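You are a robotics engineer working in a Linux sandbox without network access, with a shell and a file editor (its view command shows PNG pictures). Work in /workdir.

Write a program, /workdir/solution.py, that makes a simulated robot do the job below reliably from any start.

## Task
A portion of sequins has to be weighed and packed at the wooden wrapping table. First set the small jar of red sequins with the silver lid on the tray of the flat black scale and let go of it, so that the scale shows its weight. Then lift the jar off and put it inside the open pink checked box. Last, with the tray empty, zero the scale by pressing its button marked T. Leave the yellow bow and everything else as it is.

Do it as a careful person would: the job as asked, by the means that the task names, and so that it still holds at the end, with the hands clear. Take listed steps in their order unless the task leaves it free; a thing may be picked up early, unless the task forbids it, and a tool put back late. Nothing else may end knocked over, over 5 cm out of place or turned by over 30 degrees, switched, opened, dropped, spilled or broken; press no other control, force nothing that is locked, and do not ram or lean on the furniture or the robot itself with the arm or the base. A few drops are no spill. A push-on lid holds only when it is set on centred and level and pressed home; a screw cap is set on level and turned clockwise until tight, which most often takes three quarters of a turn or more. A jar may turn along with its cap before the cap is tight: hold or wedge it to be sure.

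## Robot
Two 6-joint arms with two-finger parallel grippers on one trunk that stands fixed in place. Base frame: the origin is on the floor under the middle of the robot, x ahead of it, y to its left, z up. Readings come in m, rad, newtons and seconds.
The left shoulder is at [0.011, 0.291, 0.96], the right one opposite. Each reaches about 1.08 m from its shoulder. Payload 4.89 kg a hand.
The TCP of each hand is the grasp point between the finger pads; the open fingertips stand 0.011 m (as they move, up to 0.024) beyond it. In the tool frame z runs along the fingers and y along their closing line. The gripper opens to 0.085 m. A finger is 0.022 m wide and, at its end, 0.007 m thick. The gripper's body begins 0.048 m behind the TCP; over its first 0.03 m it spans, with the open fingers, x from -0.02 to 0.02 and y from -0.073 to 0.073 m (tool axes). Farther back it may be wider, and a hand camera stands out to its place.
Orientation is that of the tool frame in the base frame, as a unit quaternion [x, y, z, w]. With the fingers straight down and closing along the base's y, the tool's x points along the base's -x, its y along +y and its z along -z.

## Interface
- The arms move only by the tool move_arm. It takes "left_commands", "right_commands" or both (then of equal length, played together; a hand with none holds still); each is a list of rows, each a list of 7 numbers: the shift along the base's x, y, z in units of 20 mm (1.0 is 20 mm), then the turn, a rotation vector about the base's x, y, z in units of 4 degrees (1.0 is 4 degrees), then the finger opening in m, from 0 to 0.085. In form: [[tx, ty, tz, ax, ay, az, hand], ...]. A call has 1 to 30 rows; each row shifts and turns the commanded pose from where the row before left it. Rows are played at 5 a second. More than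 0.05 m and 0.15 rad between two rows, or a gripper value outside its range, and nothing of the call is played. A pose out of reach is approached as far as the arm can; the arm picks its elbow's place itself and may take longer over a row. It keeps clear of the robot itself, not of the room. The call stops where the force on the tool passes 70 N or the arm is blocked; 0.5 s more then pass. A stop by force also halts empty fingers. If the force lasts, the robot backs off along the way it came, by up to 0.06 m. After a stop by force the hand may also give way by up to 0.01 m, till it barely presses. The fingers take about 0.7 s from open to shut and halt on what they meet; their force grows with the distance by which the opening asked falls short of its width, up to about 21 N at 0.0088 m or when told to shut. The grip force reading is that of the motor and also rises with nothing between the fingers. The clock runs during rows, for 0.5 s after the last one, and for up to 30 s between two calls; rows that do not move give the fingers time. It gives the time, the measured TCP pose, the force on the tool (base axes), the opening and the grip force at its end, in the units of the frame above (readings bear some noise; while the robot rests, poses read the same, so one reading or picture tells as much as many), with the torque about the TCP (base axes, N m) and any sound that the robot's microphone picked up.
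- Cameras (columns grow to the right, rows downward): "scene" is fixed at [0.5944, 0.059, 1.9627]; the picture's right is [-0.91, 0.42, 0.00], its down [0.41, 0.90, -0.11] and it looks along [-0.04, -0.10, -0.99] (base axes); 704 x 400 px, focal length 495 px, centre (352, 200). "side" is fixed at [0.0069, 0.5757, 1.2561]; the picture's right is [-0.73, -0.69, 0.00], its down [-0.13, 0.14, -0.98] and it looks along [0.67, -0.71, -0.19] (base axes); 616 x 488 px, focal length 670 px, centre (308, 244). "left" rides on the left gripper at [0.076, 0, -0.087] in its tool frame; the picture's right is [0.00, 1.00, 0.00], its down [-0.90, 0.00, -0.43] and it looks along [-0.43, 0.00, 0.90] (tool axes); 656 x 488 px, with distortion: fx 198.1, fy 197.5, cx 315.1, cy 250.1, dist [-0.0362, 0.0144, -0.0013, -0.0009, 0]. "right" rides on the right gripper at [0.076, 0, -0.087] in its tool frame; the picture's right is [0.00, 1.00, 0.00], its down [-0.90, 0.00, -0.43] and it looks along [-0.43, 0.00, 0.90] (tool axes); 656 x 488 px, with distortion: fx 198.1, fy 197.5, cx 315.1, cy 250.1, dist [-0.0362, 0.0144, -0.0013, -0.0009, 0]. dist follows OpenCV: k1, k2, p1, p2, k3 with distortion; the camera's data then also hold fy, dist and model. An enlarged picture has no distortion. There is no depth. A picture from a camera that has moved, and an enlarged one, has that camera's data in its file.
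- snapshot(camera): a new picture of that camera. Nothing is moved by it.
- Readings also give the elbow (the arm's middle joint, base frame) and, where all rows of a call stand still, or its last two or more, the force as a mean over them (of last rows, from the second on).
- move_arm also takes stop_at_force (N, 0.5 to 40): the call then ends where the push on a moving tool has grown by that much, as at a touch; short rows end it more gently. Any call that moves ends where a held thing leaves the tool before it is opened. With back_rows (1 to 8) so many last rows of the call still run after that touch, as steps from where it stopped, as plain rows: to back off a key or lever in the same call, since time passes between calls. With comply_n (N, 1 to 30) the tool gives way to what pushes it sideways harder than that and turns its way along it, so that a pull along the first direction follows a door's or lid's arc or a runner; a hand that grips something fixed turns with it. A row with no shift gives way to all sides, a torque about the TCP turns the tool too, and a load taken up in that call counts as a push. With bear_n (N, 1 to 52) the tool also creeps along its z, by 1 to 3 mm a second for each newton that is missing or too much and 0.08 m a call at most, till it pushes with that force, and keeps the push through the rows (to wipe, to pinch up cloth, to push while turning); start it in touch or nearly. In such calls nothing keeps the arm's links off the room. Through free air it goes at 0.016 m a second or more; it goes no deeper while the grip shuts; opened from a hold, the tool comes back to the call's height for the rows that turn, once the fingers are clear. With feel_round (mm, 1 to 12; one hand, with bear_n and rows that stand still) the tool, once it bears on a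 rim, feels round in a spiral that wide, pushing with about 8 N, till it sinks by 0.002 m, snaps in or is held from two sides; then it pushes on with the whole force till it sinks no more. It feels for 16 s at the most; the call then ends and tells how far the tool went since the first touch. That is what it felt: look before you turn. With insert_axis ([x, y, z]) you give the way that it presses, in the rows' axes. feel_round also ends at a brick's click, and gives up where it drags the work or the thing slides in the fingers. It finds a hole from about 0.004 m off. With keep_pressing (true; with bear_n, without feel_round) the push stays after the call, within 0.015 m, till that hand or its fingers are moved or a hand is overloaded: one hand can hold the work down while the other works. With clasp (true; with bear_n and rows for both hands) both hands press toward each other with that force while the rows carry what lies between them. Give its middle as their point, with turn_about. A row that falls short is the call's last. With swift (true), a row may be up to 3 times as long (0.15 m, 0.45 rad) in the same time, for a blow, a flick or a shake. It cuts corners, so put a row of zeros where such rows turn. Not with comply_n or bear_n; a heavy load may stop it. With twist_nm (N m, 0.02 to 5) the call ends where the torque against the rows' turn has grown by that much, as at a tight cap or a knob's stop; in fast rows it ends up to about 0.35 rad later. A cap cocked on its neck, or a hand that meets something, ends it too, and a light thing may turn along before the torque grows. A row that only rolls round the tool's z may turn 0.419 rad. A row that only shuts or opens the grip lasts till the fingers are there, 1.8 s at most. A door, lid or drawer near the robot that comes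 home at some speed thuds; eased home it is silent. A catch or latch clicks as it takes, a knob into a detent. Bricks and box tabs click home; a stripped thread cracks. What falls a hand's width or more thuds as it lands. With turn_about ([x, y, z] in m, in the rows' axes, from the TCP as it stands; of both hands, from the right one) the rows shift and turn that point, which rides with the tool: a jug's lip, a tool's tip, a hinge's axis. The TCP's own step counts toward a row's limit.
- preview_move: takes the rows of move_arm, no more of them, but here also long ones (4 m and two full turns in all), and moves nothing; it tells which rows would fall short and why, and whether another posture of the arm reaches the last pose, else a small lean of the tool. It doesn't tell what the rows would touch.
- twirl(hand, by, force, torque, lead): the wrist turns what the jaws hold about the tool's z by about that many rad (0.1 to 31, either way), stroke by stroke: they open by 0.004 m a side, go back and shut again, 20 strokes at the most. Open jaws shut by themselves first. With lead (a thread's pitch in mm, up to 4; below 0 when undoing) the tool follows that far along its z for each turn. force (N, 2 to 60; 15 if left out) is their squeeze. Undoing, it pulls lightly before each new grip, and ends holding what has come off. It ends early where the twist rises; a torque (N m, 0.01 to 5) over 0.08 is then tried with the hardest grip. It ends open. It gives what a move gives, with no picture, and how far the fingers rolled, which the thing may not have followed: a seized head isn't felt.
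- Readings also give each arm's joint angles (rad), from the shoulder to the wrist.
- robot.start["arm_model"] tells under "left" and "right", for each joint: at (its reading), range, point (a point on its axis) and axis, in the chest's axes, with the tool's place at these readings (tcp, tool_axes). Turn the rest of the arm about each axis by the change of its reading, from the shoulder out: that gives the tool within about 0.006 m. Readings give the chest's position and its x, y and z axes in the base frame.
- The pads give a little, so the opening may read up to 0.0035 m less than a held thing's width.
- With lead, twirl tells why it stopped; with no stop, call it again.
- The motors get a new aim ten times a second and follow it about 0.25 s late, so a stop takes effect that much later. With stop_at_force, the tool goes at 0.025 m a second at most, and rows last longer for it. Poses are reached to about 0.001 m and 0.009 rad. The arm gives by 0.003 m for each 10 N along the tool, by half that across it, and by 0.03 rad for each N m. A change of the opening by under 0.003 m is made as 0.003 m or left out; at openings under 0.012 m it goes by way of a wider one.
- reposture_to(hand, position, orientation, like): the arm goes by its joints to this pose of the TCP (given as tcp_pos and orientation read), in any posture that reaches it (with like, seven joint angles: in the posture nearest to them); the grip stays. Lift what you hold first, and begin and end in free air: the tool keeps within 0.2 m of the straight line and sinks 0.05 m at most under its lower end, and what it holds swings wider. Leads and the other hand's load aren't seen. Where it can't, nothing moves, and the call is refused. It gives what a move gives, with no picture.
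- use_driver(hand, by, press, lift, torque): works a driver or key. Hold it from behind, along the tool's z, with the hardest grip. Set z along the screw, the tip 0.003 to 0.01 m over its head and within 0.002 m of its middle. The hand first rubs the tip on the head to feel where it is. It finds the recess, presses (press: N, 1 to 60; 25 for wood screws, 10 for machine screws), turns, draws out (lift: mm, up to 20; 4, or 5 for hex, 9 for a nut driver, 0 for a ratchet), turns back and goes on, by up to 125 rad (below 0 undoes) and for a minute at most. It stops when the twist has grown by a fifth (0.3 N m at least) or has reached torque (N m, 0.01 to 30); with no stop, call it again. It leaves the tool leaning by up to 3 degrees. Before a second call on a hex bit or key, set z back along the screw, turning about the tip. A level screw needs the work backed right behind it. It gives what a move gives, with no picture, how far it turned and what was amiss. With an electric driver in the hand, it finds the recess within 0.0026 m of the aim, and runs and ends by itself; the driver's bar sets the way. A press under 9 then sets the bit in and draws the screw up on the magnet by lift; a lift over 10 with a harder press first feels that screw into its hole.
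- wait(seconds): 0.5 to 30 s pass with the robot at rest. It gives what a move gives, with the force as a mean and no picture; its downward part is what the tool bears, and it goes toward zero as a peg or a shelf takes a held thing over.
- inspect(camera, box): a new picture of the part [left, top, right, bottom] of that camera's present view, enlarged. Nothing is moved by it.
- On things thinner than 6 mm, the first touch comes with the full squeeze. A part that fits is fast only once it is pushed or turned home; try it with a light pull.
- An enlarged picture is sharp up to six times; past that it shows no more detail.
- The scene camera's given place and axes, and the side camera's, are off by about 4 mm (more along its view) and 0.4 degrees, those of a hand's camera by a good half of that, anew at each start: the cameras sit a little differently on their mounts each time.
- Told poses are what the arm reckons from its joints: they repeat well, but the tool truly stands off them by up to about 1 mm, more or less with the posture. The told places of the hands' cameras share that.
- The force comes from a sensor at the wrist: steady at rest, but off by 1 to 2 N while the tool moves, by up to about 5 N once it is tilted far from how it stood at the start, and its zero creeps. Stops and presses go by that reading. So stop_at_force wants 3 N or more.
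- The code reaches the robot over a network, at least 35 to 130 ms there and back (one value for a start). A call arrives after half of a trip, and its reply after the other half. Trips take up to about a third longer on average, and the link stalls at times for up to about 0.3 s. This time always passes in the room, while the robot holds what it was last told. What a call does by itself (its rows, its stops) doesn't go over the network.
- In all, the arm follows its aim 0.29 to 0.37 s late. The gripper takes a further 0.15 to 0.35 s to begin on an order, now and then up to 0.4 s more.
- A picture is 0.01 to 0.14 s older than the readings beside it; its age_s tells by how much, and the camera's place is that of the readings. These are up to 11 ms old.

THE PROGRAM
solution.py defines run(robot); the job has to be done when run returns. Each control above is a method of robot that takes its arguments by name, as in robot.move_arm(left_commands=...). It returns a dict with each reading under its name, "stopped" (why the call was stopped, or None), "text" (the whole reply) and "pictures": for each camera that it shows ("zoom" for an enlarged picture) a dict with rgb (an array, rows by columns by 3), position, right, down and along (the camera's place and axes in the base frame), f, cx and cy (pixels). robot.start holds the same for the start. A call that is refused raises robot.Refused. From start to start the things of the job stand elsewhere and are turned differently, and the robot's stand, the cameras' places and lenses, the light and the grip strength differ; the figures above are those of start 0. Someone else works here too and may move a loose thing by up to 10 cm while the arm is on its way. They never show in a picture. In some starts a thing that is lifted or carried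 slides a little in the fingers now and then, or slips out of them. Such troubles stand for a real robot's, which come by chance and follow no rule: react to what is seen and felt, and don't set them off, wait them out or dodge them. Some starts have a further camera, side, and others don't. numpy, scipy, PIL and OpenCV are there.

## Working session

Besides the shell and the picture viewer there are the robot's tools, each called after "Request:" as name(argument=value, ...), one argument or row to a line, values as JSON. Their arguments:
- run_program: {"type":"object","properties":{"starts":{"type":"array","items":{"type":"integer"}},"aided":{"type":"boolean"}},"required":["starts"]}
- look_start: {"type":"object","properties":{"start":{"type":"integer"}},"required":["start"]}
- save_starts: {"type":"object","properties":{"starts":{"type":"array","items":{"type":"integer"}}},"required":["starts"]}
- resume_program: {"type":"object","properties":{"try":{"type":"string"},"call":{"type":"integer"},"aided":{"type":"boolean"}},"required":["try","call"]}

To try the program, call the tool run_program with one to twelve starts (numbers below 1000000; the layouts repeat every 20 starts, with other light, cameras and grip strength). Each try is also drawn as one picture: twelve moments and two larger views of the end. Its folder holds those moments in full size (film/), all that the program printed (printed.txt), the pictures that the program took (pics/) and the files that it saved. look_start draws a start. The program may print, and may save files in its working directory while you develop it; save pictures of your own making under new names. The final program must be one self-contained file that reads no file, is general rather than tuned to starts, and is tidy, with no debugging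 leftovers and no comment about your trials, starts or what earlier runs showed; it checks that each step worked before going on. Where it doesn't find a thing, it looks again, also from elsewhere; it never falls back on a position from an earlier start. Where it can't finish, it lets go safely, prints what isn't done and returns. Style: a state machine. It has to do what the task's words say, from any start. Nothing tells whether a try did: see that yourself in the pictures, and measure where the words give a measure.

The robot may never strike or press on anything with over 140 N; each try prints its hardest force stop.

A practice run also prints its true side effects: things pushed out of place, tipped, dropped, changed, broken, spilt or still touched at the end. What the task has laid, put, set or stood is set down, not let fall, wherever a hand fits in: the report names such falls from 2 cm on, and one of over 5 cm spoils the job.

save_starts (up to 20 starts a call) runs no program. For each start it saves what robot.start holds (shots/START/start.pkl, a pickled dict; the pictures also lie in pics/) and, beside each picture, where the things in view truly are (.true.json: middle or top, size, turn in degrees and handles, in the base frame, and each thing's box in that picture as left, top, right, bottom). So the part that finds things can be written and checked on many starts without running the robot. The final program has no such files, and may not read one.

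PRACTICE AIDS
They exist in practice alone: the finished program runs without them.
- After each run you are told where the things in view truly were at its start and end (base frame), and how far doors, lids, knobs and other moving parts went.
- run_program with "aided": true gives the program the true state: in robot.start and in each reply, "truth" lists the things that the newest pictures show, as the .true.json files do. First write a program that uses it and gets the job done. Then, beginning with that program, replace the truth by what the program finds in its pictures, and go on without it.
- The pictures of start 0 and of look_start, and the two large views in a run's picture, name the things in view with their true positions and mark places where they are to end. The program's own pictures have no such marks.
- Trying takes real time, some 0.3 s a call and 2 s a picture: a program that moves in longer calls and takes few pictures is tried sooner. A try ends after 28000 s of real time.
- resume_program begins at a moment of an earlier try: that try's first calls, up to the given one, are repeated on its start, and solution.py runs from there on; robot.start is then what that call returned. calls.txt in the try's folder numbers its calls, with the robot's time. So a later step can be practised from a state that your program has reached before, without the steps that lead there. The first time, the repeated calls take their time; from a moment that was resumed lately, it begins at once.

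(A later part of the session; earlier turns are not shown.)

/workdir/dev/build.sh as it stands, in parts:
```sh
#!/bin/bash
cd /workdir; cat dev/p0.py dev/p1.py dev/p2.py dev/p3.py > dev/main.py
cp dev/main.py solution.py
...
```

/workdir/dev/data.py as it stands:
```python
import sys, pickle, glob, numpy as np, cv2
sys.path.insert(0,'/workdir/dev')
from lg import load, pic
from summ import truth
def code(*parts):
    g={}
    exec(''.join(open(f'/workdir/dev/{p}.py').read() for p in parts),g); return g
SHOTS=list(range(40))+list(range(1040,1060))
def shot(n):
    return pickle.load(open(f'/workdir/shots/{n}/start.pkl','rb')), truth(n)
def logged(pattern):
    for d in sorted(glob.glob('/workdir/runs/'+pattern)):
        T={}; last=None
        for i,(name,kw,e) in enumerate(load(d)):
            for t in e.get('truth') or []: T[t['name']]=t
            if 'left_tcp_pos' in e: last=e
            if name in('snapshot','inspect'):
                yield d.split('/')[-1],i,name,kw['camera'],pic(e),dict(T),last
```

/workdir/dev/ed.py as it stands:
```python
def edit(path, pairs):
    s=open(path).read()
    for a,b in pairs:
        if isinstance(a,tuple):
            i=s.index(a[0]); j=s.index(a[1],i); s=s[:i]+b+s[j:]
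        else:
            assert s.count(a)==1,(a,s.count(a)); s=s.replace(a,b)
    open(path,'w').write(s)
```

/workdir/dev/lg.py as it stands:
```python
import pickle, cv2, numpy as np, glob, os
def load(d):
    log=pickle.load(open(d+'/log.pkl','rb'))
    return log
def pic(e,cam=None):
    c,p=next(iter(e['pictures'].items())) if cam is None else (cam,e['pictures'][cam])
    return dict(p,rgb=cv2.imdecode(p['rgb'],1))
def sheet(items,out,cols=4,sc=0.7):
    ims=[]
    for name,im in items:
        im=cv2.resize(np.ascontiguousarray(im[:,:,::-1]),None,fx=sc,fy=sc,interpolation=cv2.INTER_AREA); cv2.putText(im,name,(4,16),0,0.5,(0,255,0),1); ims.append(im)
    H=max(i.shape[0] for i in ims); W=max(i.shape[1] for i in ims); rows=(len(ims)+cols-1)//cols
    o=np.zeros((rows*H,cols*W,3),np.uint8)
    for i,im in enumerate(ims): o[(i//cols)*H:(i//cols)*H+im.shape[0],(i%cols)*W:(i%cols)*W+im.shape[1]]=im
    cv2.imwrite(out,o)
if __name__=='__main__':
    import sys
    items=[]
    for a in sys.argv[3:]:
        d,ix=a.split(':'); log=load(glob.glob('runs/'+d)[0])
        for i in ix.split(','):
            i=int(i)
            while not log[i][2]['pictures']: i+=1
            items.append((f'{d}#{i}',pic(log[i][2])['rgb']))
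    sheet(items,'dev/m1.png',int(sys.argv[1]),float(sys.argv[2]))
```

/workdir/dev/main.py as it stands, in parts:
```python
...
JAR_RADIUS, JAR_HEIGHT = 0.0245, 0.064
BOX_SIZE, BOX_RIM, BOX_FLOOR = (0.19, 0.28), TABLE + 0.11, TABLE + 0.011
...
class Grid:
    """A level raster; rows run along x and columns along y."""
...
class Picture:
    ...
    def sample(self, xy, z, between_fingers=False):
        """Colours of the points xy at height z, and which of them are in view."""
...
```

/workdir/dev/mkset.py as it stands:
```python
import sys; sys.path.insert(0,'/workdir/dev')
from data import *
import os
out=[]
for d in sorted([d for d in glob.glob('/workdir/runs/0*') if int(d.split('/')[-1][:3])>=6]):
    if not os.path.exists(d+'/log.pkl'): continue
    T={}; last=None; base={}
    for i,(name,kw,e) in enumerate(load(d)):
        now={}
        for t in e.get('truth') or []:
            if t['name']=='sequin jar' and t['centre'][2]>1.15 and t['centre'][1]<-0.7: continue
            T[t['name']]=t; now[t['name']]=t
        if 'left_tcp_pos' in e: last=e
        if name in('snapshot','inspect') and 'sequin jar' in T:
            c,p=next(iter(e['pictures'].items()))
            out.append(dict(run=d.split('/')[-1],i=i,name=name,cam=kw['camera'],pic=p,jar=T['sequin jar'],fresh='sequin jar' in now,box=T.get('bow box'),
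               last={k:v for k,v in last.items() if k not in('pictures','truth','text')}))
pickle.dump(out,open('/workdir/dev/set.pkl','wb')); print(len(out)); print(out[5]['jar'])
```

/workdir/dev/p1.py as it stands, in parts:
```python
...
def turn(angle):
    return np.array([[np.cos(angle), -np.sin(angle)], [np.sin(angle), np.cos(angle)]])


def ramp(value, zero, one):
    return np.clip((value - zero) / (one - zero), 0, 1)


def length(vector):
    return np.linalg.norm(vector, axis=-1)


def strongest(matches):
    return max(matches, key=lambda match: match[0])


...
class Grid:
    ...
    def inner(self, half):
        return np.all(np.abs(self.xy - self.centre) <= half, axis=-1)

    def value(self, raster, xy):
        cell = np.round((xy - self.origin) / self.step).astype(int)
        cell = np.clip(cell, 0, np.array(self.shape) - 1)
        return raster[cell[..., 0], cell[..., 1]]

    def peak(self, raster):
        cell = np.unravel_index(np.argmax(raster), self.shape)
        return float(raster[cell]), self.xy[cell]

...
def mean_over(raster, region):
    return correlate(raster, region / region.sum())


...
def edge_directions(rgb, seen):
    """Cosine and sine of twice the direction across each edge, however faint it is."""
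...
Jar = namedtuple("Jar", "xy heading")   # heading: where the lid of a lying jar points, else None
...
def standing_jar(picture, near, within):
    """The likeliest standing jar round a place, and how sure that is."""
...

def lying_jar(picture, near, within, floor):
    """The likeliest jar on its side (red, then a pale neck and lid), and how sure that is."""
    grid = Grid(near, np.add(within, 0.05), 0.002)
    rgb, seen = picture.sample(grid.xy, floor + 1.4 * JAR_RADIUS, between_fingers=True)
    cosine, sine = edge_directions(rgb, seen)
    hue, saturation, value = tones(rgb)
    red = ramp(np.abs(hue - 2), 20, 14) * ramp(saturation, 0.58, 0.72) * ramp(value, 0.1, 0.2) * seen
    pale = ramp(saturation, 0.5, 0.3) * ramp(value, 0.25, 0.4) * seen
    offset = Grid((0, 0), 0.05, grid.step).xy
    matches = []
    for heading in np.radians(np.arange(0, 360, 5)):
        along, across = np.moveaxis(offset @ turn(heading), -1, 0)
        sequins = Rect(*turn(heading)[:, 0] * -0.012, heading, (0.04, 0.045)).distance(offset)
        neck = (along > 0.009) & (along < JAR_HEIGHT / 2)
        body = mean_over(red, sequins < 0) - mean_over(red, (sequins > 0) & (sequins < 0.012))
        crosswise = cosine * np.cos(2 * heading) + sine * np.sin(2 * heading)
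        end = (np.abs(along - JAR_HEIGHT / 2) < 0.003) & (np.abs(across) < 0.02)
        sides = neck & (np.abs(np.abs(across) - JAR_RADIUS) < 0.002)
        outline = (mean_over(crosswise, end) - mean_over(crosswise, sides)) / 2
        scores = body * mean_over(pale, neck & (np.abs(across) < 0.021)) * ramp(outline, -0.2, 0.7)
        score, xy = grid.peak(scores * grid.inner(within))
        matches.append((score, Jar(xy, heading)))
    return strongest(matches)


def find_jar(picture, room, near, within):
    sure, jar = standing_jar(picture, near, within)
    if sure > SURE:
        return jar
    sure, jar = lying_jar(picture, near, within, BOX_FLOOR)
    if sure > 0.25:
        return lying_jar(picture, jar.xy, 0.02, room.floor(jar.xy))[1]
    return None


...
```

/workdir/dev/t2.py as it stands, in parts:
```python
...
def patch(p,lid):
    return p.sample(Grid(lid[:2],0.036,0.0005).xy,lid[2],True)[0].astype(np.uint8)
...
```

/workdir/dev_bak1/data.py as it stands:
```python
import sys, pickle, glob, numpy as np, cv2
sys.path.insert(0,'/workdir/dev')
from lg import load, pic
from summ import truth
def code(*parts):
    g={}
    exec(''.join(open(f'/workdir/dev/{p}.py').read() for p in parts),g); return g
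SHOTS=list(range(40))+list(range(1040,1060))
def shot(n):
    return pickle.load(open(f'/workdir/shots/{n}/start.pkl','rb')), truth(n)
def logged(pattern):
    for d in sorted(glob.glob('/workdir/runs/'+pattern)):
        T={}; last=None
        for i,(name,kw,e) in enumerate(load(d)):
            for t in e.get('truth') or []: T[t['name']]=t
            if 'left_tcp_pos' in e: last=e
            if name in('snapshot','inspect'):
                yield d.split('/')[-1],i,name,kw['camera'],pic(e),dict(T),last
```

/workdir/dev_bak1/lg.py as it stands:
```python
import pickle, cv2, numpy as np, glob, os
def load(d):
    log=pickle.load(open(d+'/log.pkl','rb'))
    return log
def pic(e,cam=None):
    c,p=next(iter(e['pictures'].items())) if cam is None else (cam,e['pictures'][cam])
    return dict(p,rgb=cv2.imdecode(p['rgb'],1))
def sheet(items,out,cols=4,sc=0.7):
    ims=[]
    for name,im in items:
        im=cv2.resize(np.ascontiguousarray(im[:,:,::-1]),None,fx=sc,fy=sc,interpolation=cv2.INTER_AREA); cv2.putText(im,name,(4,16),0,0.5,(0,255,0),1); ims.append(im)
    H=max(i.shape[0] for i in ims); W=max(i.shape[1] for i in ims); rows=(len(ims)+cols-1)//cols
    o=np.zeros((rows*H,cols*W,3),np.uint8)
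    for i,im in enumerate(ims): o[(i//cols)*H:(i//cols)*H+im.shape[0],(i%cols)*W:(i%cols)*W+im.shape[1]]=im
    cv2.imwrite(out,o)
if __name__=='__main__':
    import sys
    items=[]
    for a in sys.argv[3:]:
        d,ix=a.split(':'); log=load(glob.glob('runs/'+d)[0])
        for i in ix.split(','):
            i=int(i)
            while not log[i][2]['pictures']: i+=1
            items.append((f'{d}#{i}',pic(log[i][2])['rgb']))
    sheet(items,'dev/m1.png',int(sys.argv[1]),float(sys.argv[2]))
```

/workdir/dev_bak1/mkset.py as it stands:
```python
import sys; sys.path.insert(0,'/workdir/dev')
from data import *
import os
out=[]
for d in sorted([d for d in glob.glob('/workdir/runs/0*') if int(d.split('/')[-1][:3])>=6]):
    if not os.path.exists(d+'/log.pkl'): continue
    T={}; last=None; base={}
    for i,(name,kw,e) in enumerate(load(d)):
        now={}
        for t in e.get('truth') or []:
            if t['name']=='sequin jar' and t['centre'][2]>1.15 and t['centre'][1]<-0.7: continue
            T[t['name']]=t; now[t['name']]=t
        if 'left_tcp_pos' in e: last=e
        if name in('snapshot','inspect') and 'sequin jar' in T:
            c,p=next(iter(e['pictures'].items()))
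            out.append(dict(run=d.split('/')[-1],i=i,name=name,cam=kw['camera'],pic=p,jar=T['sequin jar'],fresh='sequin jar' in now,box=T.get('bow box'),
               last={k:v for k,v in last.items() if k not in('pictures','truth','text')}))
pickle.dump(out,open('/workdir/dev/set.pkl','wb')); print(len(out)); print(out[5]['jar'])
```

Request:
run_program(
  starts=[21,23,25,27,29,30],
  aided=true,
)

```text
start 21: the program ran to its end; ended at 515 s after 225 calls; force stops 0; side effects: sequin jar x was dropped, not set down; sequin jar was let fall 13 cm into its place; picture: runs/009_start21/film.png
truly, at the start (base frame, m): sequin jar middle [0.585, -0.073, 0.912], turned 24.0 degrees; postal scale pan top [0.768, 0.17, 0.898], turned -90.0 degrees; bow box middle [0.655, -0.291, 0.935], turned 48.0 degrees; postal scale tare button middle [0.664, 0.115, 0.899], slid to -0.0 (shut 0.0, open 0.002); envelope middle [0.657, -0.293, 0.889], turned 47.0 degrees; envelope middle [0.657, -0.287, 0.885], turned 48.0 degrees
truly, at the end (base frame, m): sequin jar middle [0.629, -0.322, 0.914], turned 79.0 degrees; postal scale pan top [0.768, 0.17, 0.898], turned -90.0 degrees; bow box middle [0.655, -0.291, 0.935], turned 48.0 degrees; postal scale tare button middle [0.664, 0.115, 0.899], slid to -0.0 (shut 0.0, open 0.002); lid middle [0.63, 0.6, 0.979], turned 90.0 degrees; glue stick middle [0.61, 0.34, 0.928], turned 90.0 degrees; brush glass middle [0.65, 0.48, 0.926], turned 90.0 degrees; wooden plaque middle [0.58, -0.6, 0.889], turned 90.0 degrees; paste jar middle [0.63, 0.6, 0.931], turned 90.0 degrees; envelope middle [0.656, -0.292, 0.889], turned 47.0 degrees; envelope middle [0.657, -0.287, 0.885], turned 48.0 degrees
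truly, parts that move: postal scale tare button slides from 0 (shut) to 2 (open) mm: -0 at the start, -0 to -0 on the way, -0 at the end; chains drawer slides from 0 (shut) to 105 (open) mm: -0 at the start, -0 to -0 on the way, -0 at the end; pegs drawer slides from 0 (shut) to 105 (open) mm: 0 at the start, 0 to 0 on the way, 0 at the end; bumpers drawer slides from 0 (shut) to 105 (open) mm: 0 at the start, 0 to 0 on the way, 0 at the end; corks drawer slides from 0 (shut) to 105 (open) mm: 0 at the start, 0 to 0 on the way, 0 at the end; dowels drawer slides from 0 (shut) to 105 (open) mm: 0 at the start, 0 to 0 on the way, 0 at the end; bulbs drawer slides from 0 (shut) to 105 (open) mm: 0 at the start, 0 to 0 on the way, 0 at the end; rivets drawer slides from 0 (shut) to 105 (open) mm: 0 at the start, 0 to 0 on the way, 0 at the end
Stopping: too many attempts at 'approach'
Not done: packing the jar, zeroing the scale
sur sea app app gra wit appL gra car set wit app gra car set wit wei app gra wit appL appL appL appL appL appL appL appL appL appL appL appL appL appL appL appL appL appL appL appL appL appL gra wit appL appL appL appL appL appL appL appL appL appL appL appL gra wit appL appL appL appL gra wit appL appL appL appL gra wit appL appL appL

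start 23: the program ran to its end; ended at 542 s after 341 calls; force stops 0; side effects: none; picture: runs/009_start23/film.png
truly, at the start (base frame, m): sequin jar middle [0.66, 0.083, 0.912], turned -100.0 degrees; postal scale pan top [0.768, 0.22, 0.898], turned -90.0 degrees; bow box middle [0.702, -0.185, 0.935], turned 78.0 degrees; postal scale tare button middle [0.664, 0.165, 0.899], slid to -0.0 (shut 0.0, open 0.002); glue stick middle [0.61, 0.39, 0.928], turned 90.0 degrees
truly, at the end (base frame, m): sequin jar middle [0.642, -0.403, 0.903], turned 120.0 degrees; postal scale pan top [0.768, 0.22, 0.898], turned -90.0 degrees; bow box middle [0.702, -0.185, 0.935], turned 78.0 degrees; postal scale tare button middle [0.664, 0.165, 0.899], slid to -0.0 (shut 0.0, open 0.002); glue stick middle [0.61, 0.39, 0.928], turned 90.0 degrees; wooden plaque middle [0.58, -0.55, 0.889], turned 90.0 degrees; lid middle [0.63, 0.65, 0.979], turned 90.0 degrees; brush glass middle [0.65, 0.53, 0.926], turned 90.0 degrees; paste jar middle [0.63, 0.65, 0.931], turned 90.0 degrees; paint bottle middle [0.404, -0.857, 1.249], turned 179.0 degrees; paint bottle middle [0.463, -0.852, 1.249], turned 179.0 degrees; paint bottle middle [0.304, -0.861, 1.249], turned 174.0 degrees; paint bottle middle [0.518, -0.861, 1.249], turned -173.0 degrees; paint bottle middle [0.252, -0.854, 1.249], turned 179.0 degrees
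truly, parts that move: postal scale tare button slides from 0 (shut) to 2 (open) mm: -0 at the start, -0 to -0 on the way, -0 at the end; rivets drawer slides from 0 (shut) to 105 (open) mm: 0 at the start, 0 to 0 on the way, 0 at the end; spare keys drawer slides from 0 (shut) to 105 (open) mm: 0 at the start, 0 to 0 on the way, 0 at the end; clips drawer slides from 0 (shut) to 105 (open) mm: 0 at the start, 0 to 0 on the way, 0 at the end; staples drawer slides from 0 (shut) to 105 (open) mm: 0 at the start, 0 to 0 on the way, 0 at the end; screw eyes drawer slides from 0 (shut) to 105 (open) mm: 0 at the start, 0 to 0 on the way, 0 at the end; pegs drawer slides from 0 (shut) to 105 (open) mm: 0 at the start, 0 to 0 on the way, 0 at the end; chains drawer slides from 0 (shut) to 105 (open) mm: -0 at the start, -0 to -0 on the way, -0 at the end
Stopping: too many attempts at 'grasp'
Not done: packing the jar, zeroing the scale
sur sea app app app app gra wit appL app app appL gra car set wit wei app gra wit appL appL gra car set wit sea appL appL gra car set wit appL gra car set wit appL gra car set wit appL gra car set wit appL gra car set wit appL gra car set wit appL gra car set wit appL gra car set wit appL gra car set wit appL gra car set wit appL gra car set wit appL gra car set wit appL gra car set wit appL gra car set wit appL gra car set wit appL gra car set wit appL

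start 25: the program ran to its end; ended at 445 s after 276 calls; force stops 0; side effects: none; picture: runs/009_start25/film.png
truly, at the start (base frame, m): sequin jar middle [0.679, -0.046, 0.912], turned 83.0 degrees; postal scale pan top [0.768, 0.22, 0.898], turned -90.0 degrees; bow box middle [0.649, -0.278, 0.935], turned 59.0 degrees; postal scale tare button middle [0.664, 0.165, 0.899], slid to -0.0 (shut 0.0, open 0.002); glue stick middle [0.61, 0.39, 0.928], turned 90.0 degrees
truly, at the end (base frame, m): sequin jar middle [0.651, -0.28, 0.923], turned -147.0 degrees; postal scale pan top [0.768, 0.22, 0.898], turned -90.0 degrees; bow box middle [0.649, -0.278, 0.935], turned 59.0 degrees; postal scale tare button middle [0.664, 0.165, 0.899], slid to -0.0 (shut 0.0, open 0.002); glue stick middle [0.61, 0.39, 0.928], turned 90.0 degrees; wooden plaque middle [0.58, -0.55, 0.889], turned 90.0 degrees; lid middle [0.63, 0.65, 0.979], turned 90.0 degrees; brush glass middle [0.65, 0.53, 0.926], turned 90.0 degrees; paste jar middle [0.63, 0.65, 0.931], turned 90.0 degrees; paint bottle middle [0.404, -0.857, 1.249], turned 179.0 degrees; paint bottle middle [0.463, -0.852, 1.249], turned 179.0 degrees; envelope middle [0.653, -0.278, 0.889], turned 58.0 degrees; envelope middle [0.65, -0.273, 0.885], turned 60.0 degrees; paint bottle middle [0.304, -0.861, 1.249], turned 174.0 degrees; paint bottle middle [0.518, -0.861, 1.249], turned -173.0 degrees; paint bottle middle [0.252, -0.854, 1.249], turned 179.0 degrees
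truly, parts that move: postal scale tare button slides from 0 (shut) to 2 (open) mm: -0 at the start, -0 to 1.7 on the way, -0 at the end; spare keys drawer slides from 0 (shut) to 105 (open) mm: 0 at the start, 0 to 0 on the way, 0 at the end; staples drawer slides from 0 (shut) to 105 (open) mm: 0 at the start, 0 to 0 on the way, 0 at the end; hearts drawer slides from 0 (shut) to 105 (open) mm: -0 at the start, -0 to -0 on the way, -0 at the end; rivets drawer slides from 0 (shut) to 105 (open) mm: 0 at the start, 0 to 0 on the way, 0 at the end; pegs drawer slides from 0 (shut) to 105 (open) mm: 0 at the start, 0 to 0 on the way, 0 at the end; clips drawer slides from 0 (shut) to 105 (open) mm: 0 at the start, 0 to 0 on the way, 0 at the end; dowels drawer slides from 0 (shut) to 105 (open) mm: 0 at the start, 0 to 0 on the way, 0 at the end
Jar weighed and packed, scale zeroed.
sur sea app gra wit appL appL gra car set wit app gra car car set wit wei app gra wit app gra car car set car set car set car set car set car set car set car set car set car set car set car set car set car set wit appL gra car set wit appL gra car set wit app gra car set wit tar fin

start 27: the program ran to its end; ended at 220 s after 125 calls; force stops 0; side effects: sequin jar x was dropped, not set down; sequin jar was let fall 14 cm into its place; picture: runs/009_start27/film.png
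truly, at the start (base frame, m): sequin jar middle [0.555, 0.289, 0.912], turned 31.0 degrees; postal scale pan top [0.768, 0.27, 0.898], turned -90.0 degrees; bow box middle [0.655, -0.079, 0.935], turned -99.0 degrees; postal scale tare button middle [0.664, 0.215, 0.899], slid to -0.0 (shut 0.0, open 0.002); glue stick middle [0.61, 0.44, 0.928], turned 90.0 degrees; lid middle [0.63, 0.7, 0.979], turned 90.0 degrees; brush glass middle [0.65, 0.58, 0.926], turned 90.0 degrees; paste jar middle [0.63, 0.7, 0.931], turned 90.0 degrees; art brush middle [0.79, 0.52, 0.885], turned 100.0 degrees; postal scale middle [0.75, 0.27, 0.889], turned -90.0 degrees
truly, at the end (base frame, m): sequin jar middle [0.635, -0.128, 0.914], turned 132.0 degrees; postal scale pan top [0.768, 0.27, 0.898], turned -90.0 degrees; bow box middle [0.655, -0.079, 0.935], turned -98.0 degrees; postal scale tare button middle [0.664, 0.215, 0.899], slid to -0.0 (shut 0.0, open 0.002); glue stick middle [0.61, 0.44, 0.928], turned 90.0 degrees; wooden plaque middle [0.58, -0.5, 0.889], turned 90.0 degrees; brush glass middle [0.65, 0.58, 0.926], turned 90.0 degrees
truly, parts that move: postal scale tare button slides from 0 (shut) to 2 (open) mm: -0 at the start, -0 to 1.6 on the way, -0 at the end; spare keys drawer slides from 0 (shut) to 105 (open) mm: 0 at the start, 0 to 0 on the way, 0 at the end; rivets drawer slides from 0 (shut) to 105 (open) mm: 0 at the start, 0 to 0 on the way, 0 at the end; staples drawer slides from 0 (shut) to 105 (open) mm: 0 at the start, 0 to 0 on the way, 0 at the end; pegs drawer slides from 0 (shut) to 105 (open) mm: 0 at the start, 0 to 0 on the way, 0 at the end; clips drawer slides from 0 (shut) to 105 (open) mm: 0 at the start, 0 to 0 on the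 way, 0 at the end; screw eyes drawer slides from 0 (shut) to 105 (open) mm: 0 at the start, 0 to 0 on the way, 0 at the end; chains drawer slides from 0 (shut) to 105 (open) mm: -0 at the start, -0 to -0 on the way, -0 at the end
The jar fell into the box and cannot be taken up again.
Stopping: no hand can take the jar without touching something else
Not done: packing the jar
sur sea app gra wit appL gra car set wit app gra car set wit wei app gra wit appL appL appL appL appL appL appL sea tar fin sea

start 29: the program ran to its end; ended at 354 s after 180 calls; force stops 0; side effects: sequin jar x was dropped, not set down; sequin jar was let fall 14 cm into its place; picture: runs/009_start29/film.png
truly, at the start (base frame, m): sequin jar middle [0.662, 0.006, 0.912], turned 105.0 degrees; postal scale pan top [0.768, 0.22, 0.898], turned -90.0 degrees; bow box middle [0.641, -0.164, 0.935], turned 96.0 degrees; postal scale tare button middle [0.664, 0.165, 0.899], slid to -0.0 (shut 0.0, open 0.002); glue stick middle [0.61, 0.39, 0.928], turned 90.0 degrees
truly, at the end (base frame, m): sequin jar middle [0.707, -0.132, 0.914], turned 166.0 degrees; postal scale pan top [0.768, 0.22, 0.898], turned -90.0 degrees; bow box middle [0.641, -0.164, 0.935], turned 96.0 degrees; postal scale tare button middle [0.664, 0.165, 0.899], slid to -0.0 (shut 0.0, open 0.002); glue stick middle [0.61, 0.39, 0.928], turned 90.0 degrees; wooden plaque middle [0.58, -0.55, 0.889], turned 90.0 degrees; lid middle [0.63, 0.65, 0.979], turned 90.0 degrees; brush glass middle [0.65, 0.53, 0.926], turned 90.0 degrees; paste jar middle [0.63, 0.65, 0.931], turned 90.0 degrees; paint bottle middle [0.404, -0.857, 1.249], turned 179.0 degrees; paint bottle middle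 [0.463, -0.852, 1.249], turned 179.0 degrees; paint bottle middle [0.304, -0.861, 1.249], turned 174.0 degrees; paint bottle middle [0.518, -0.861, 1.249], turned -173.0 degrees; paint bottle middle [0.252, -0.854, 1.249], turned 179.0 degrees
truly, parts that move: postal scale tare button slides from 0 (shut) to 2 (open) mm: -0 at the start, -0 to 1.7 on the way, -0 at the end; spare keys drawer slides from 0 (shut) to 105 (open) mm: 0 at the start, 0 to 0 on the way, 0 at the end; staples drawer slides from 0 (shut) to 105 (open) mm: 0 at the start, 0 to 0 on the way, 0 at the end; bumpers drawer slides from 0 (shut) to 105 (open) mm: 0 at the start, 0 to 0 on the way, 0 at the end; springs drawer slides from 0 (shut) to 105 (open) mm: -0 at the start, -0 to -0 on the way, -0 at the end; bulbs drawer slides from 0 (shut) to 105 (open) mm: 0 at the start, 0 to 0 on the way, 0 at the end; cable ties drawer slides from 0 (shut) to 105 (open) mm: 0 at the start, 0 to 0 on the way, 0 at the end; chains drawer slides from 0 (shut) to 105 (open) mm: -0 at the start, -0 to -0 on the way, -0 at the end
The jar fell into the box and cannot be taken up again.
The jar fell into the box and cannot be taken up again.
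Not done: packing the jar
sur sea app app gra wit appL gra car set wit appL appL gra car set wit app gra car set wit wei app gra wit appL appL appL appL appL appL tar fin sea appL appL appL appL appL appL appL appL tar fin

start 30: the program ran to its end; ended at 349 s after 212 calls; force stops 0; side effects: none; picture: runs/009_start30/film.png
truly, at the start (base frame, m): sequin jar middle [0.593, 0.027, 0.912], turned 6.0 degrees; postal scale pan top [0.768, 0.22, 0.898], turned -90.0 degrees; bow box middle [0.626, -0.28, 0.935], turned 9.0 degrees; postal scale tare button middle [0.664, 0.165, 0.899], slid to -0.0 (shut 0.0, open 0.002)
truly, at the end (base frame, m): sequin jar middle [0.6, -0.285, 0.923], turned -158.0 degrees; postal scale pan top [0.768, 0.22, 0.898], turned -90.0 degrees; bow box middle [0.626, -0.28, 0.935], turned 9.0 degrees; postal scale tare button middle [0.664, 0.165, 0.899], slid to -0.0 (shut 0.0, open 0.002); glue stick middle [0.61, 0.39, 0.928], turned 90.0 degrees; wooden plaque middle [0.58, -0.55, 0.889], turned 90.0 degrees; lid middle [0.63, 0.65, 0.979], turned 90.0 degrees; brush glass middle [0.65, 0.53, 0.926], turned 90.0 degrees; paste jar middle [0.63, 0.65, 0.931], turned 90.0 degrees; envelope middle [0.627, -0.283, 0.889], turned 8.0 degrees; envelope middle [0.63, -0.278, 0.885], turned 9.0 degrees; paint bottle middle [0.518, -0.861, 1.249], turned -173.0 degrees
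truly, parts that move: postal scale tare button slides from 0 (shut) to 2 (open) mm: -0 at the start, -0 to 1.6 on the way, -0 at the end; spare keys drawer slides from 0 (shut) to 105 (open) mm: 0 at the start, 0 to 0 on the way, 0 at the end; rivets drawer slides from 0 (shut) to 105 (open) mm: 0 at the start, 0 to 0 on the way, 0 at the end; staples drawer slides from 0 (shut) to 105 (open) mm: 0 at the start, 0 to 0 on the way, 0 at the end; screw eyes drawer slides from 0 (shut) to 105 (open) mm: 0 at the start, 0 to 0 on the way, 0 at the end; clips drawer slides from 0 (shut) to 105 (open) mm: 0 at the start, 0 to 0 on the way, 0 at the end; fuses drawer slides from 0 (shut) to 105 (open) mm: 0 at the start, 0 to 0 on the way, 0 at the end; pegs drawer slides from 0 (shut) to 105 (open) mm: 0 at the start, 0 to 0 on the way, 0 at the end
The jar fell into the box and cannot be taken up again.
Jar weighed and packed, scale zeroed.
sur sea app app app gra wit appL appL gra car set wit app gra car set wit wei app gra wit tar fin sea appL app appL appL gra car set wit appL appL gra car set wit app gra car set wit tar fin
```

```bash
cd /workdir; python3 dev/mkset.py >/dev/null; cat > dev/t7.py <<'E'
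import sys; sys.path.insert(0,'/workdir/dev')
from data import *
from lg import sheet
g=code('p0','p1'); globals().update(g)
S=pickle.load(open('/workdir/dev/set.pkl','rb'))
it=[];L=[];seen=set()
for s in S:
    j=s['jar']
    if j['tilt']>60 and s['fresh'] and s['last']['left_opening']>0.08 and s['last']['right_opening']>0.08 and s['cam']!='side':
        key=(s['run'],s['cam'],s['name'],tuple(np.round(s['pic']['position'],2)),tuple(np.round(j['centre'],2)))
        if key in seen: continue
        seen.add(key); L.append(s)
        p=dict(s['pic'],rgb=cv2.imdecode(s['pic']['rgb'],1)); P=Picture(p)
        rgb,_=P.sample(Grid(j['centre'],0.06,0.001).xy,j['centre'][2]+0.012,True)
        if s['run']>'009': it.append((f"{s['run'][9:]}#{s['i']}{s['cam'][0]} {j['yaw']:.0f}",rgb.astype(np.uint8)))
pickle.dump(L,open('/workdir/dev/lying.pkl','wb'))
print(len(it),len(L)); sheet(it[:120:],'/workdir/dev/m1.png',12,1)
E
python3 dev/t7.py
```

```text
98 116
```

View /workdir/dev/m1.png

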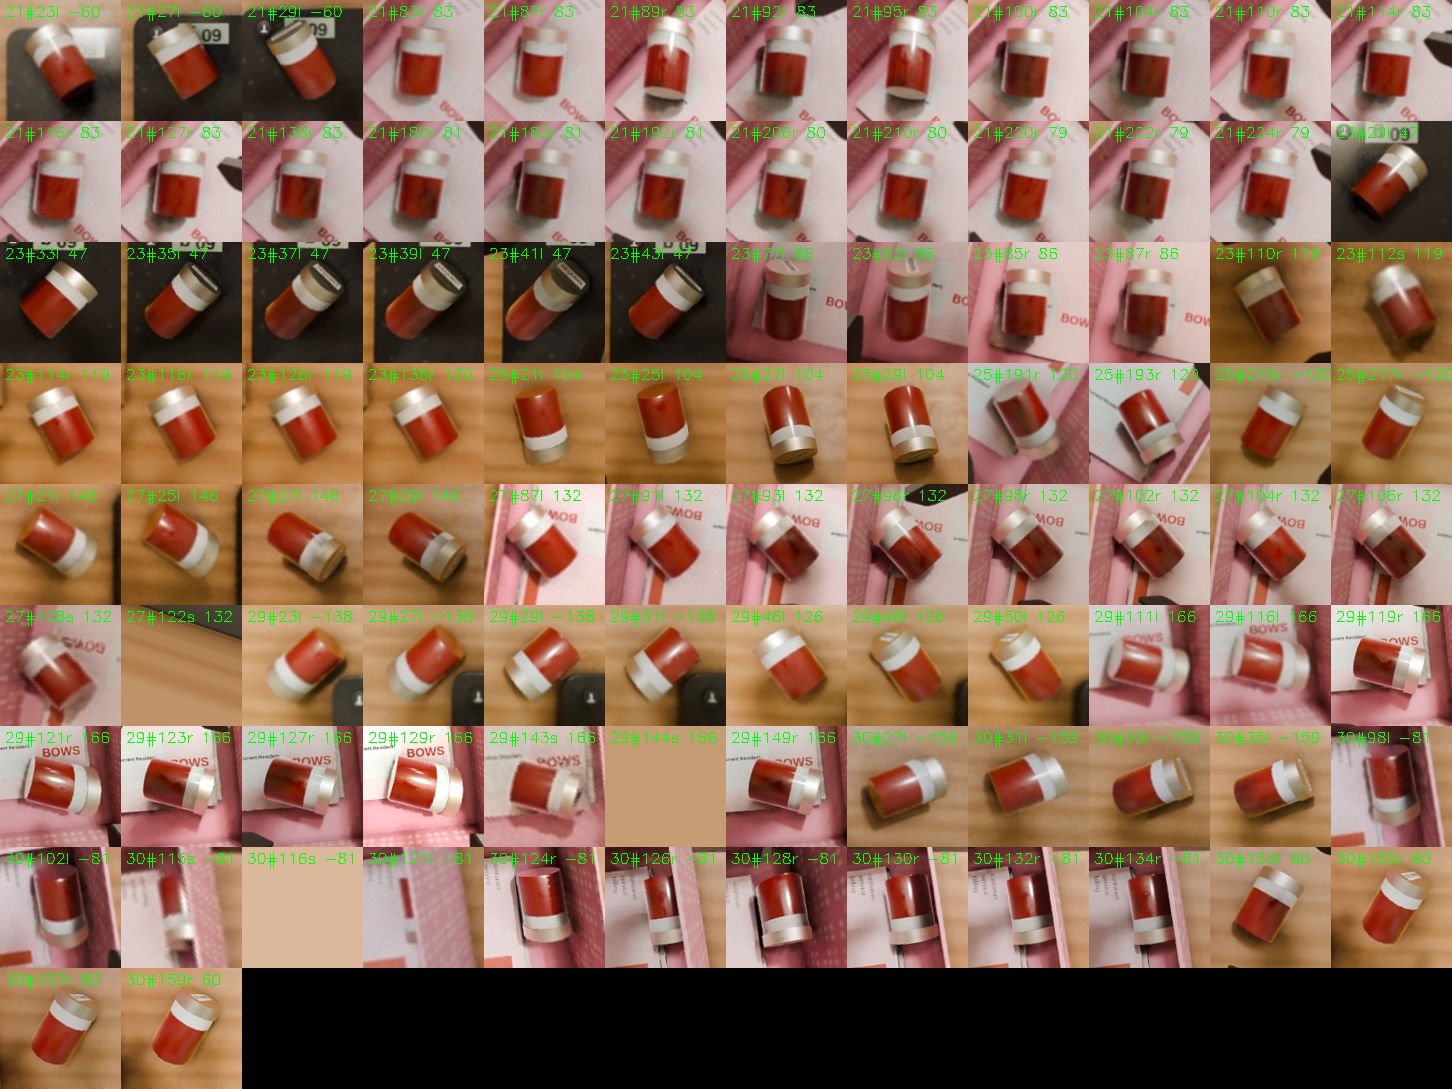

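```bash
cd /workdir; python3 - <<'E'
import sys; sys.path.insert(0,'dev')
from ed import edit
edit('dev/p1.py',[
(('def lying_jar(','def find_jar('),'''def lying_skin(eye, middle, heading):
    """The side of a lying jar that faces the eye, as cast on the level of its axis.

    Rows run from the foot to the lid in steps of 4 mm, columns from edge to edge.
    """
    axis = np.array([np.cos(heading), np.sin(heading), 0])
    across = np.cross(axis, eye - middle)
    toward = np.cross(across, axis)
    angles = np.linspace(-1, 1, 11)[:, None] * np.arccos(JAR_RADIUS / length(across))
    ring = (np.cos(angles) * toward + np.sin(angles) * across) / length(across)
    along = np.linspace(-JAR_HEIGHT / 2, JAR_HEIGHT / 2, 17)[:, None, None]
    skin = middle + along * axis + np.where(along > 0.018, JAR_RADIUS, JAR_RADIUS - 0.0015) * ring
    return eye[:2] + (skin[..., :2] - eye[:2]) * (eye[2] - middle[2]) / (eye[2] - skin[..., 2:])


def redness(rgb):
    return np.log((rgb[..., 0] + 25) / (rgb[..., 1:].max(axis=-1) + 25))


def fit_lying(picture, sequins, z):
    """Fit a lying jar, with its red body, white band and lid, round a red patch."""
    grid = Grid(sequins, 0.075, 0.001)
    rgb, seen = picture.sample(grid.xy, z, between_fingers=True)
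    red = cv2.GaussianBlur(redness(rgb), (0, 0), 1)
    cosine, sine = (cv2.GaussianBlur(part, (0, 0), 1.2) for part in edge_directions(rgb, seen))
    shifts = Grid((0, 0), 0.012, 0.002).xy.reshape(-1, 2)

    def values(raster, points):
        return grid.value(raster, shifts[:, None] + points.reshape(-1, 2))

    def edge(lines):
        dx, dy = np.moveaxis(np.gradient(lines, axis=1), -1, 0)
        normal = 2 * np.arctan2(dy, dx).ravel() + np.pi
        return np.mean(values(cosine, lines) * np.cos(normal) + values(sine, lines) * np.sin(normal), axis=1)

    matches = []
    for heading in np.radians(np.arange(0, 360, 5)):
        middle = np.append(sequins + 0.012 * turn(heading)[:, 0], z)
        skin = lying_skin(picture.place, middle, heading)
        sides = np.swapaxes(skin[:, [0, -1]], 0, 1)
        body = values(red, skin[1:10, 2:-2]).mean(axis=1)
        band = values(red, skin[11:13, 2:-2]).mean(axis=1)
        beside = values(red, 1.15 * sides[:, 1:10] - 0.15 * sides[::-1, 1:10]).mean(axis=1)
        step = (values(red, skin[9, 2:-2]) - values(red, skin[11, 2:-2])).mean(axis=1)
        outline = (edge(skin[[10, 13, 16], 1:-1]) + edge(sides[:, 10:]) + edge(sides[:, :11])) / 3
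        parts = np.array([body, band, beside, step, outline])
        scores = LYING(*parts)
        best = scores.argmax()
        matches.append((scores[best], Jar(middle[:2] + shifts[best], heading), parts[:, best]))
    return strongest(matches)


def LYING(body, band, beside, step, outline):
    return ramp(body - beside, 0, 0.35) * ramp(band, 0.45, 0.0) * ramp(step / (body + 0.3), 0, 0.9) * outline


def red_patches(picture, near, within):
    grid = Grid(near, np.add(within, 0.05), 0.003)
    rgb, seen = picture.sample(grid.xy, BOX_FLOOR + JAR_RADIUS, between_fingers=True)
    red = np.clip(redness(rgb), 0.3, 1.0) * seen
    radius = length(Grid((0, 0), 0.04, grid.step).xy)
    scores = mean_over(red, radius < 0.018) - mean_over(red, (radius > 0.028) & (radius < 0.04))
    scores *= grid.inner(within)
    for _ in range(3):
        score, xy = grid.peak(scores)
        if score > 0.05:
            yield score, xy
        scores[length(grid.xy - xy) < 0.035] = 0


'''),
])
E
cat > dev/t8.py <<'E'
import sys,time; sys.path.insert(0,'/workdir/dev')
from data import *
g=code('p0','p1'); globals().update(g)
np.set_printoptions(precision=2,suppress=True,linewidth=200)
L=pickle.load(open('/workdir/dev/lying.pkl','rb'))
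def P(s): return Picture(dict(s['pic'],rgb=cv2.imdecode(s['pic']['rgb'],1)), s['cam']!='scene' and s['name']=='snapshot')
rows=[];F=[]
t0=time.time()
for s in L:
    p=P(s); c=np.array(s['jar']['centre'])
    if s['name']=='inspect' and p.data['f']>2500: continue
    wide=s['cam']=='scene' and s['name']=='snapshot'
    res=[(*fit_lying(p,xy,c[2]),sc) for sc,xy in red_patches(p,*(((0.7,0),(0.19,0.55)) if wide else (c[:2],0.12)))]
    ok=[r for r in res if length(r[1].xy-c[:2])<0.025]; F+=[(r[0],s['run'][9:],s['i'],r[2]) for r in res if length(r[1].xy-c[:2])>=0.025]
    if not ok: print('miss',s['run'],s['i'],s['cam']); continue
    r=strongest(ok); dh=(np.degrees(r[1].heading)-s['jar']['yaw']-90+90)%180-90
    rows.append((r[0],dh,*(1000*(r[1].xy-c[:2])),*r[2],r[3],np.degrees(r[1].heading)))
    if r[0]<0.25 or abs(dh)>8: print(s['run'][9:],s['i'],s['cam'],np.array(rows[-1]))
rows=np.array(rows); print('score dh dx dy body band beside step outline patch'); print(np.percentile(rows[:,:-1],[0,5,25,50,75,95,100],axis=0))
print(sorted(F,key=lambda f:-f[0])[:4]); print((time.time()-t0)/len(L))
E
python3 dev/t8.py
```

```text
3 21 left [  0.11  80.   -11.39   3.     0.86   0.07   0.15   0.84   0.16   0.52 150.  ]
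3 51 left [  0.18   0.    -2.28   2.9    0.6    0.14   0.31   0.65   0.4    0.25 200.  ]
3 55 scene [  0.16   0.    -3.28   7.9    0.79   0.07   0.14   0.55   0.33   0.55 200.  ]
3 58 scene [  0.23   0.    -4.28  11.9    0.88   0.07   0.14   0.69   0.41   0.49 200.  ]
17 71 scene [  0.12  -1.     3.    -4.     0.55   0.04   0.27   0.35   0.36   0.31 270.  ]
17 73 left [  0.08   4.    -1.95   2.05   0.55   0.06   0.33   0.36   0.32   0.24 275.  ]
17 75 left [  0.24  -1.     1.    -1.     0.66   0.02   0.25   0.53   0.41   0.39 270.  ]
23 37 left [  0.1  -12.    -0.88  -5.17   0.55   0.14   0.16   0.45   0.25   0.41 125.  ]
miss 009_start23 39 left
miss 009_start23 41 left
23 77 left [  0.22  -1.    -0.95  -0.95   0.75   0.11   0.25   0.65   0.42   0.31 175.  ]
23 82 left [  0.23   4.    -0.     1.     0.73   0.08   0.25   0.7    0.37   0.43 180.  ]
23 87 right [  0.22  -1.     2.05  -0.95   0.74   0.1    0.23   0.72   0.37   0.43 175.  ]
23 110 right [  0.14   1.     1.61  -1.     0.62   0.12   0.36   0.46   0.44   0.24 210.  ]
23 112 scene [  0.11  -4.     1.12   7.93   0.64   0.05   0.35   0.45   0.29   0.3  205.  ]
23 126 right [  0.25  -4.     1.12  -2.07   0.93   0.06   0.35   0.8    0.39   0.55 205.  ]
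23 138 right [  0.25   0.     0.61  -2.     0.93   0.05   0.35   0.77   0.4    0.54 210.  ]
25 27 left [ 0.23 -4.   -0.18  3.08  0.81  0.05  0.22  0.69  0.37  0.49 10.  ]
25 29 left [ 0.23  1.   -0.41  0.11  0.79  0.06  0.23  0.67  0.4   0.48 15.  ]
27 29 left [ 0.23 -1.   -1.12  2.83  0.85  0.06  0.29  0.64  0.43  0.58 55.  ]
27 87 left [  0.21   3.    -2.49   0.51   0.85   0.07   0.31   0.82   0.31   0.62 225.  ]
27 91 left [  0.21   3.    -2.49   0.51   0.88   0.06   0.32   0.9    0.29   0.62 225.  ]
27 93 left [  0.17  -2.    -1.19  -2.71   0.76   0.08   0.36   0.63   0.31   0.47 220.  ]
27 96 right [  0.16  -2.    -0.19   0.29   0.79   0.09   0.33   0.64   0.31   0.47 220.  ]
27 98 right [  0.19  -2.    -0.19   0.29   0.72   0.09   0.34   0.64   0.34   0.42 220.  ]
27 102 right [  0.19  -2.    -0.19   0.29   0.72   0.1    0.34   0.65   0.35   0.43 220.  ]
27 104 right [  0.18  -2.     0.81   1.29   0.85   0.09   0.33   0.74   0.32   0.54 220.  ]
27 106 right [  0.14  -2.    -0.19   0.29   0.67   0.13   0.35   0.55   0.34   0.3  220.  ]
27 108 scene [  0.13  -2.     8.81  -9.71   0.77   0.09   0.28   0.52   0.31   0.38 220.  ]
29 111 left [ 0.11 -1.   18.11 -5.41  0.7   0.14  0.22  0.46  0.31  0.41 75.  ]
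29 119 right [ 0.18  4.    1.08 -2.18  0.74  0.08  0.36  0.65  0.31  0.44 80.  ]
29 123 right [ 0.18 -1.   -1.89 -2.41  0.77  0.08  0.27  0.69  0.3   0.45 75.  ]
29 143 scene [ 0.17 -1.    2.11  0.59  0.8   0.06  0.29  0.6   0.32  0.54 75.  ]
29 149 right [ 0.18  4.    1.08 -2.18  0.78  0.06  0.38  0.64  0.31  0.47 80.  ]
30 31 left [  0.24   4.    -0.07   0.88   0.77  -0.     0.27   0.64   0.35   0.5  115.  ]
30 115 scene [  0.05  81.   -15.   -10.     0.43   0.12   0.24   0.63   0.12   0.26 270.  ]
miss 009_start30 121 left
30 126 right [ 0.11 -4.   -0.05  5.05  0.51  0.11  0.17  0.45  0.24  0.33  5.  ]
30 128 right [ 0.23  1.    3.82  0.08  0.75  0.07  0.35  0.62  0.43  0.35 10.  ]
30 130 right [ 0.22 -4.   -0.05  3.05  0.7   0.11  0.13  0.64  0.41  0.33  5.  ]
30 132 right [ 0.22 -4.   -0.05  5.05  0.64  0.11  0.16  0.59  0.42  0.34  5.  ]
30 134 right [ 0.18  1.    1.82  2.08  0.62  0.1   0.16  0.57  0.34  0.34 10.  ]
score dh dx dy body band beside step outline patch
[[  0.05 -12.   -15.   -10.     0.43  -0.01   0.06   0.35   0.12   0.24]
 [  0.11  -4.    -3.65  -3.92   0.59   0.     0.09   0.46   0.29   0.3 ]
 [  0.22  -2.    -0.88  -1.92   0.72   0.02   0.14   0.64   0.36   0.38]
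 [  0.28  -1.     0.12   0.11   0.78   0.05   0.24   0.73   0.41   0.47]
 [  0.32   0.     2.05   1.59   0.86   0.07   0.3    0.84   0.44   0.58]
 [  0.39   4.6    3.18   4.66   0.93   0.12   0.35   0.91   0.49   0.64]
 [  0.41  81.    18.11  11.9    0.98   0.14   0.38   0.99   0.52   0.68]]
[(np.float64(0.06515541500723429), '30', 130, array([0.52, 0.13, 0.11, 0.28, 0.24])), (np.float64(0.061807161865428326), '30', 134, array([0.51, 0.12, 0.12, 0.29, 0.21])), (np.float64(0.061062021007646385), '30', 102, array([0.49, 0.14, 0.16, 0.46, 0.15])), (np.float64(0.060848647105034105), '30', 132, array([0.51, 0.11, 0.11, 0.3 , 0.2 ]))]
0.4142989207958353
```

```bash
cd /workdir; python3 - <<'E'
import sys; sys.path.insert(0,'dev')
from ed import edit
edit('dev/p1.py',[
('''        skin = lying_skin(picture.place, middle, heading)
''','''        middle[:2] += sequins - lying_skin(picture.place, middle, heading)[:11].mean(axis=(0, 1))
        skin = lying_skin(picture.place, middle, heading)
'''),
('''    return ramp(body - beside, 0, 0.35) * ramp(band, 0.45, 0.0) * ramp(step / (body + 0.3), 0, 0.9) * outline''',
'''    return ramp(body - beside, 0.1, 0.3) * ramp(band, 0.35, 0.1) * ramp(step, 0.1, 0.5) * outline * 2.2'''),
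])
s=open('dev/t8.py').read().replace('r[0]<0.25','r[0]<0.55')
s=s.replace("rows.append(","H.setdefault((s['run'],s['jar']['yaw']//10),[]).append(round(np.degrees(r[1].heading))); rows.append(").replace("rows=[];","H={};rows=[];")
s+='''
print([(k,v) for k,v in H.items() if abs(np.exp(1j*np.radians(v)).mean())<0.97])
print('standing sureness on lying pictures'); 
v=[(round(float(standing_jar(P(s),s['jar']['centre'][:2],0.06)[0]),2),s['run'][9:],s['i']) for s in L if not(s['name']=='inspect')]; print(sorted(v)[::-1][:12])
'''
open('dev/t8.py','w').write(s)
E
python3 dev/t8.py
```

```text
17 71 scene [  0.49  -1.     3.04  -2.99   0.55   0.04   0.27   0.38   0.35   0.31 270.  ]
17 73 left [  0.27   9.    -1.31   3.75   0.55   0.08   0.33   0.34   0.36   0.24 280.  ]
23 112 scene [  0.53   1.     1.91   8.4    0.65   0.06   0.34   0.46   0.27   0.3  210.  ]
29 111 left [ 0.54 -1.   18.53 -5.07  0.7   0.14  0.2   0.47  0.31  0.41 75.  ]
30 115 scene [ 0.13  1.   -1.03  0.89  0.47  0.14  0.18  0.22  0.24  0.26 10.  ]
miss 009_start30 121 left
30 126 right [ 0.49 -4.    0.55  5.52  0.51  0.11  0.17  0.47  0.25  0.33  5.  ]
score dh dx dy body band beside step outline patch
[[ 0.13 -6.   -4.63 -8.44  0.47 -0.01  0.06  0.22  0.24  0.24]
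 [ 0.58 -5.   -2.89 -3.6   0.61  0.    0.09  0.47  0.31  0.3 ]
 [ 0.8  -3.   -0.91 -1.85  0.72  0.03  0.14  0.63  0.37  0.38]
 [ 0.9  -1.    0.37 -0.13  0.78  0.05  0.23  0.71  0.41  0.47]
 [ 0.99  0.    2.03  1.62  0.86  0.07  0.3   0.82  0.45  0.58]
 [ 1.15  3.    3.59  4.84  0.93  0.11  0.35  0.91  0.52  0.64]
 [ 1.21  9.   18.53 13.27  0.96  0.14  0.39  1.1   0.55  0.68]]
[(np.float64(0.3737827415739578), '3', 25, array([1.12, 0.19, 0.27, 0.48, 0.29])), (np.float64(0.3634322332200335), '3', 55, array([1.14, 0.21, 0.28, 0.59, 0.29])), (np.float64(0.2648700037232073), '23', 87, array([0.65, 0.13, 0.21, 0.44, 0.16])), (np.float64(0.22841278471497653), '30', 102, array([0.48, 0.13, 0.16, 0.43, 0.15]))]
0.327039058866172
[]
standing sureness on lying pictures
[(0.46, '23', 35), (0.43, '23', 37), (0.4, '21', 222), (0.38, '23', 39), (0.38, '21', 182), (0.37, '3', 53), (0.36, '29', 121), (0.36, '27', 102), (0.36, '21', 92), (0.35, '27', 98), (0.35, '25', 191), (0.35, '21', 206)]
```

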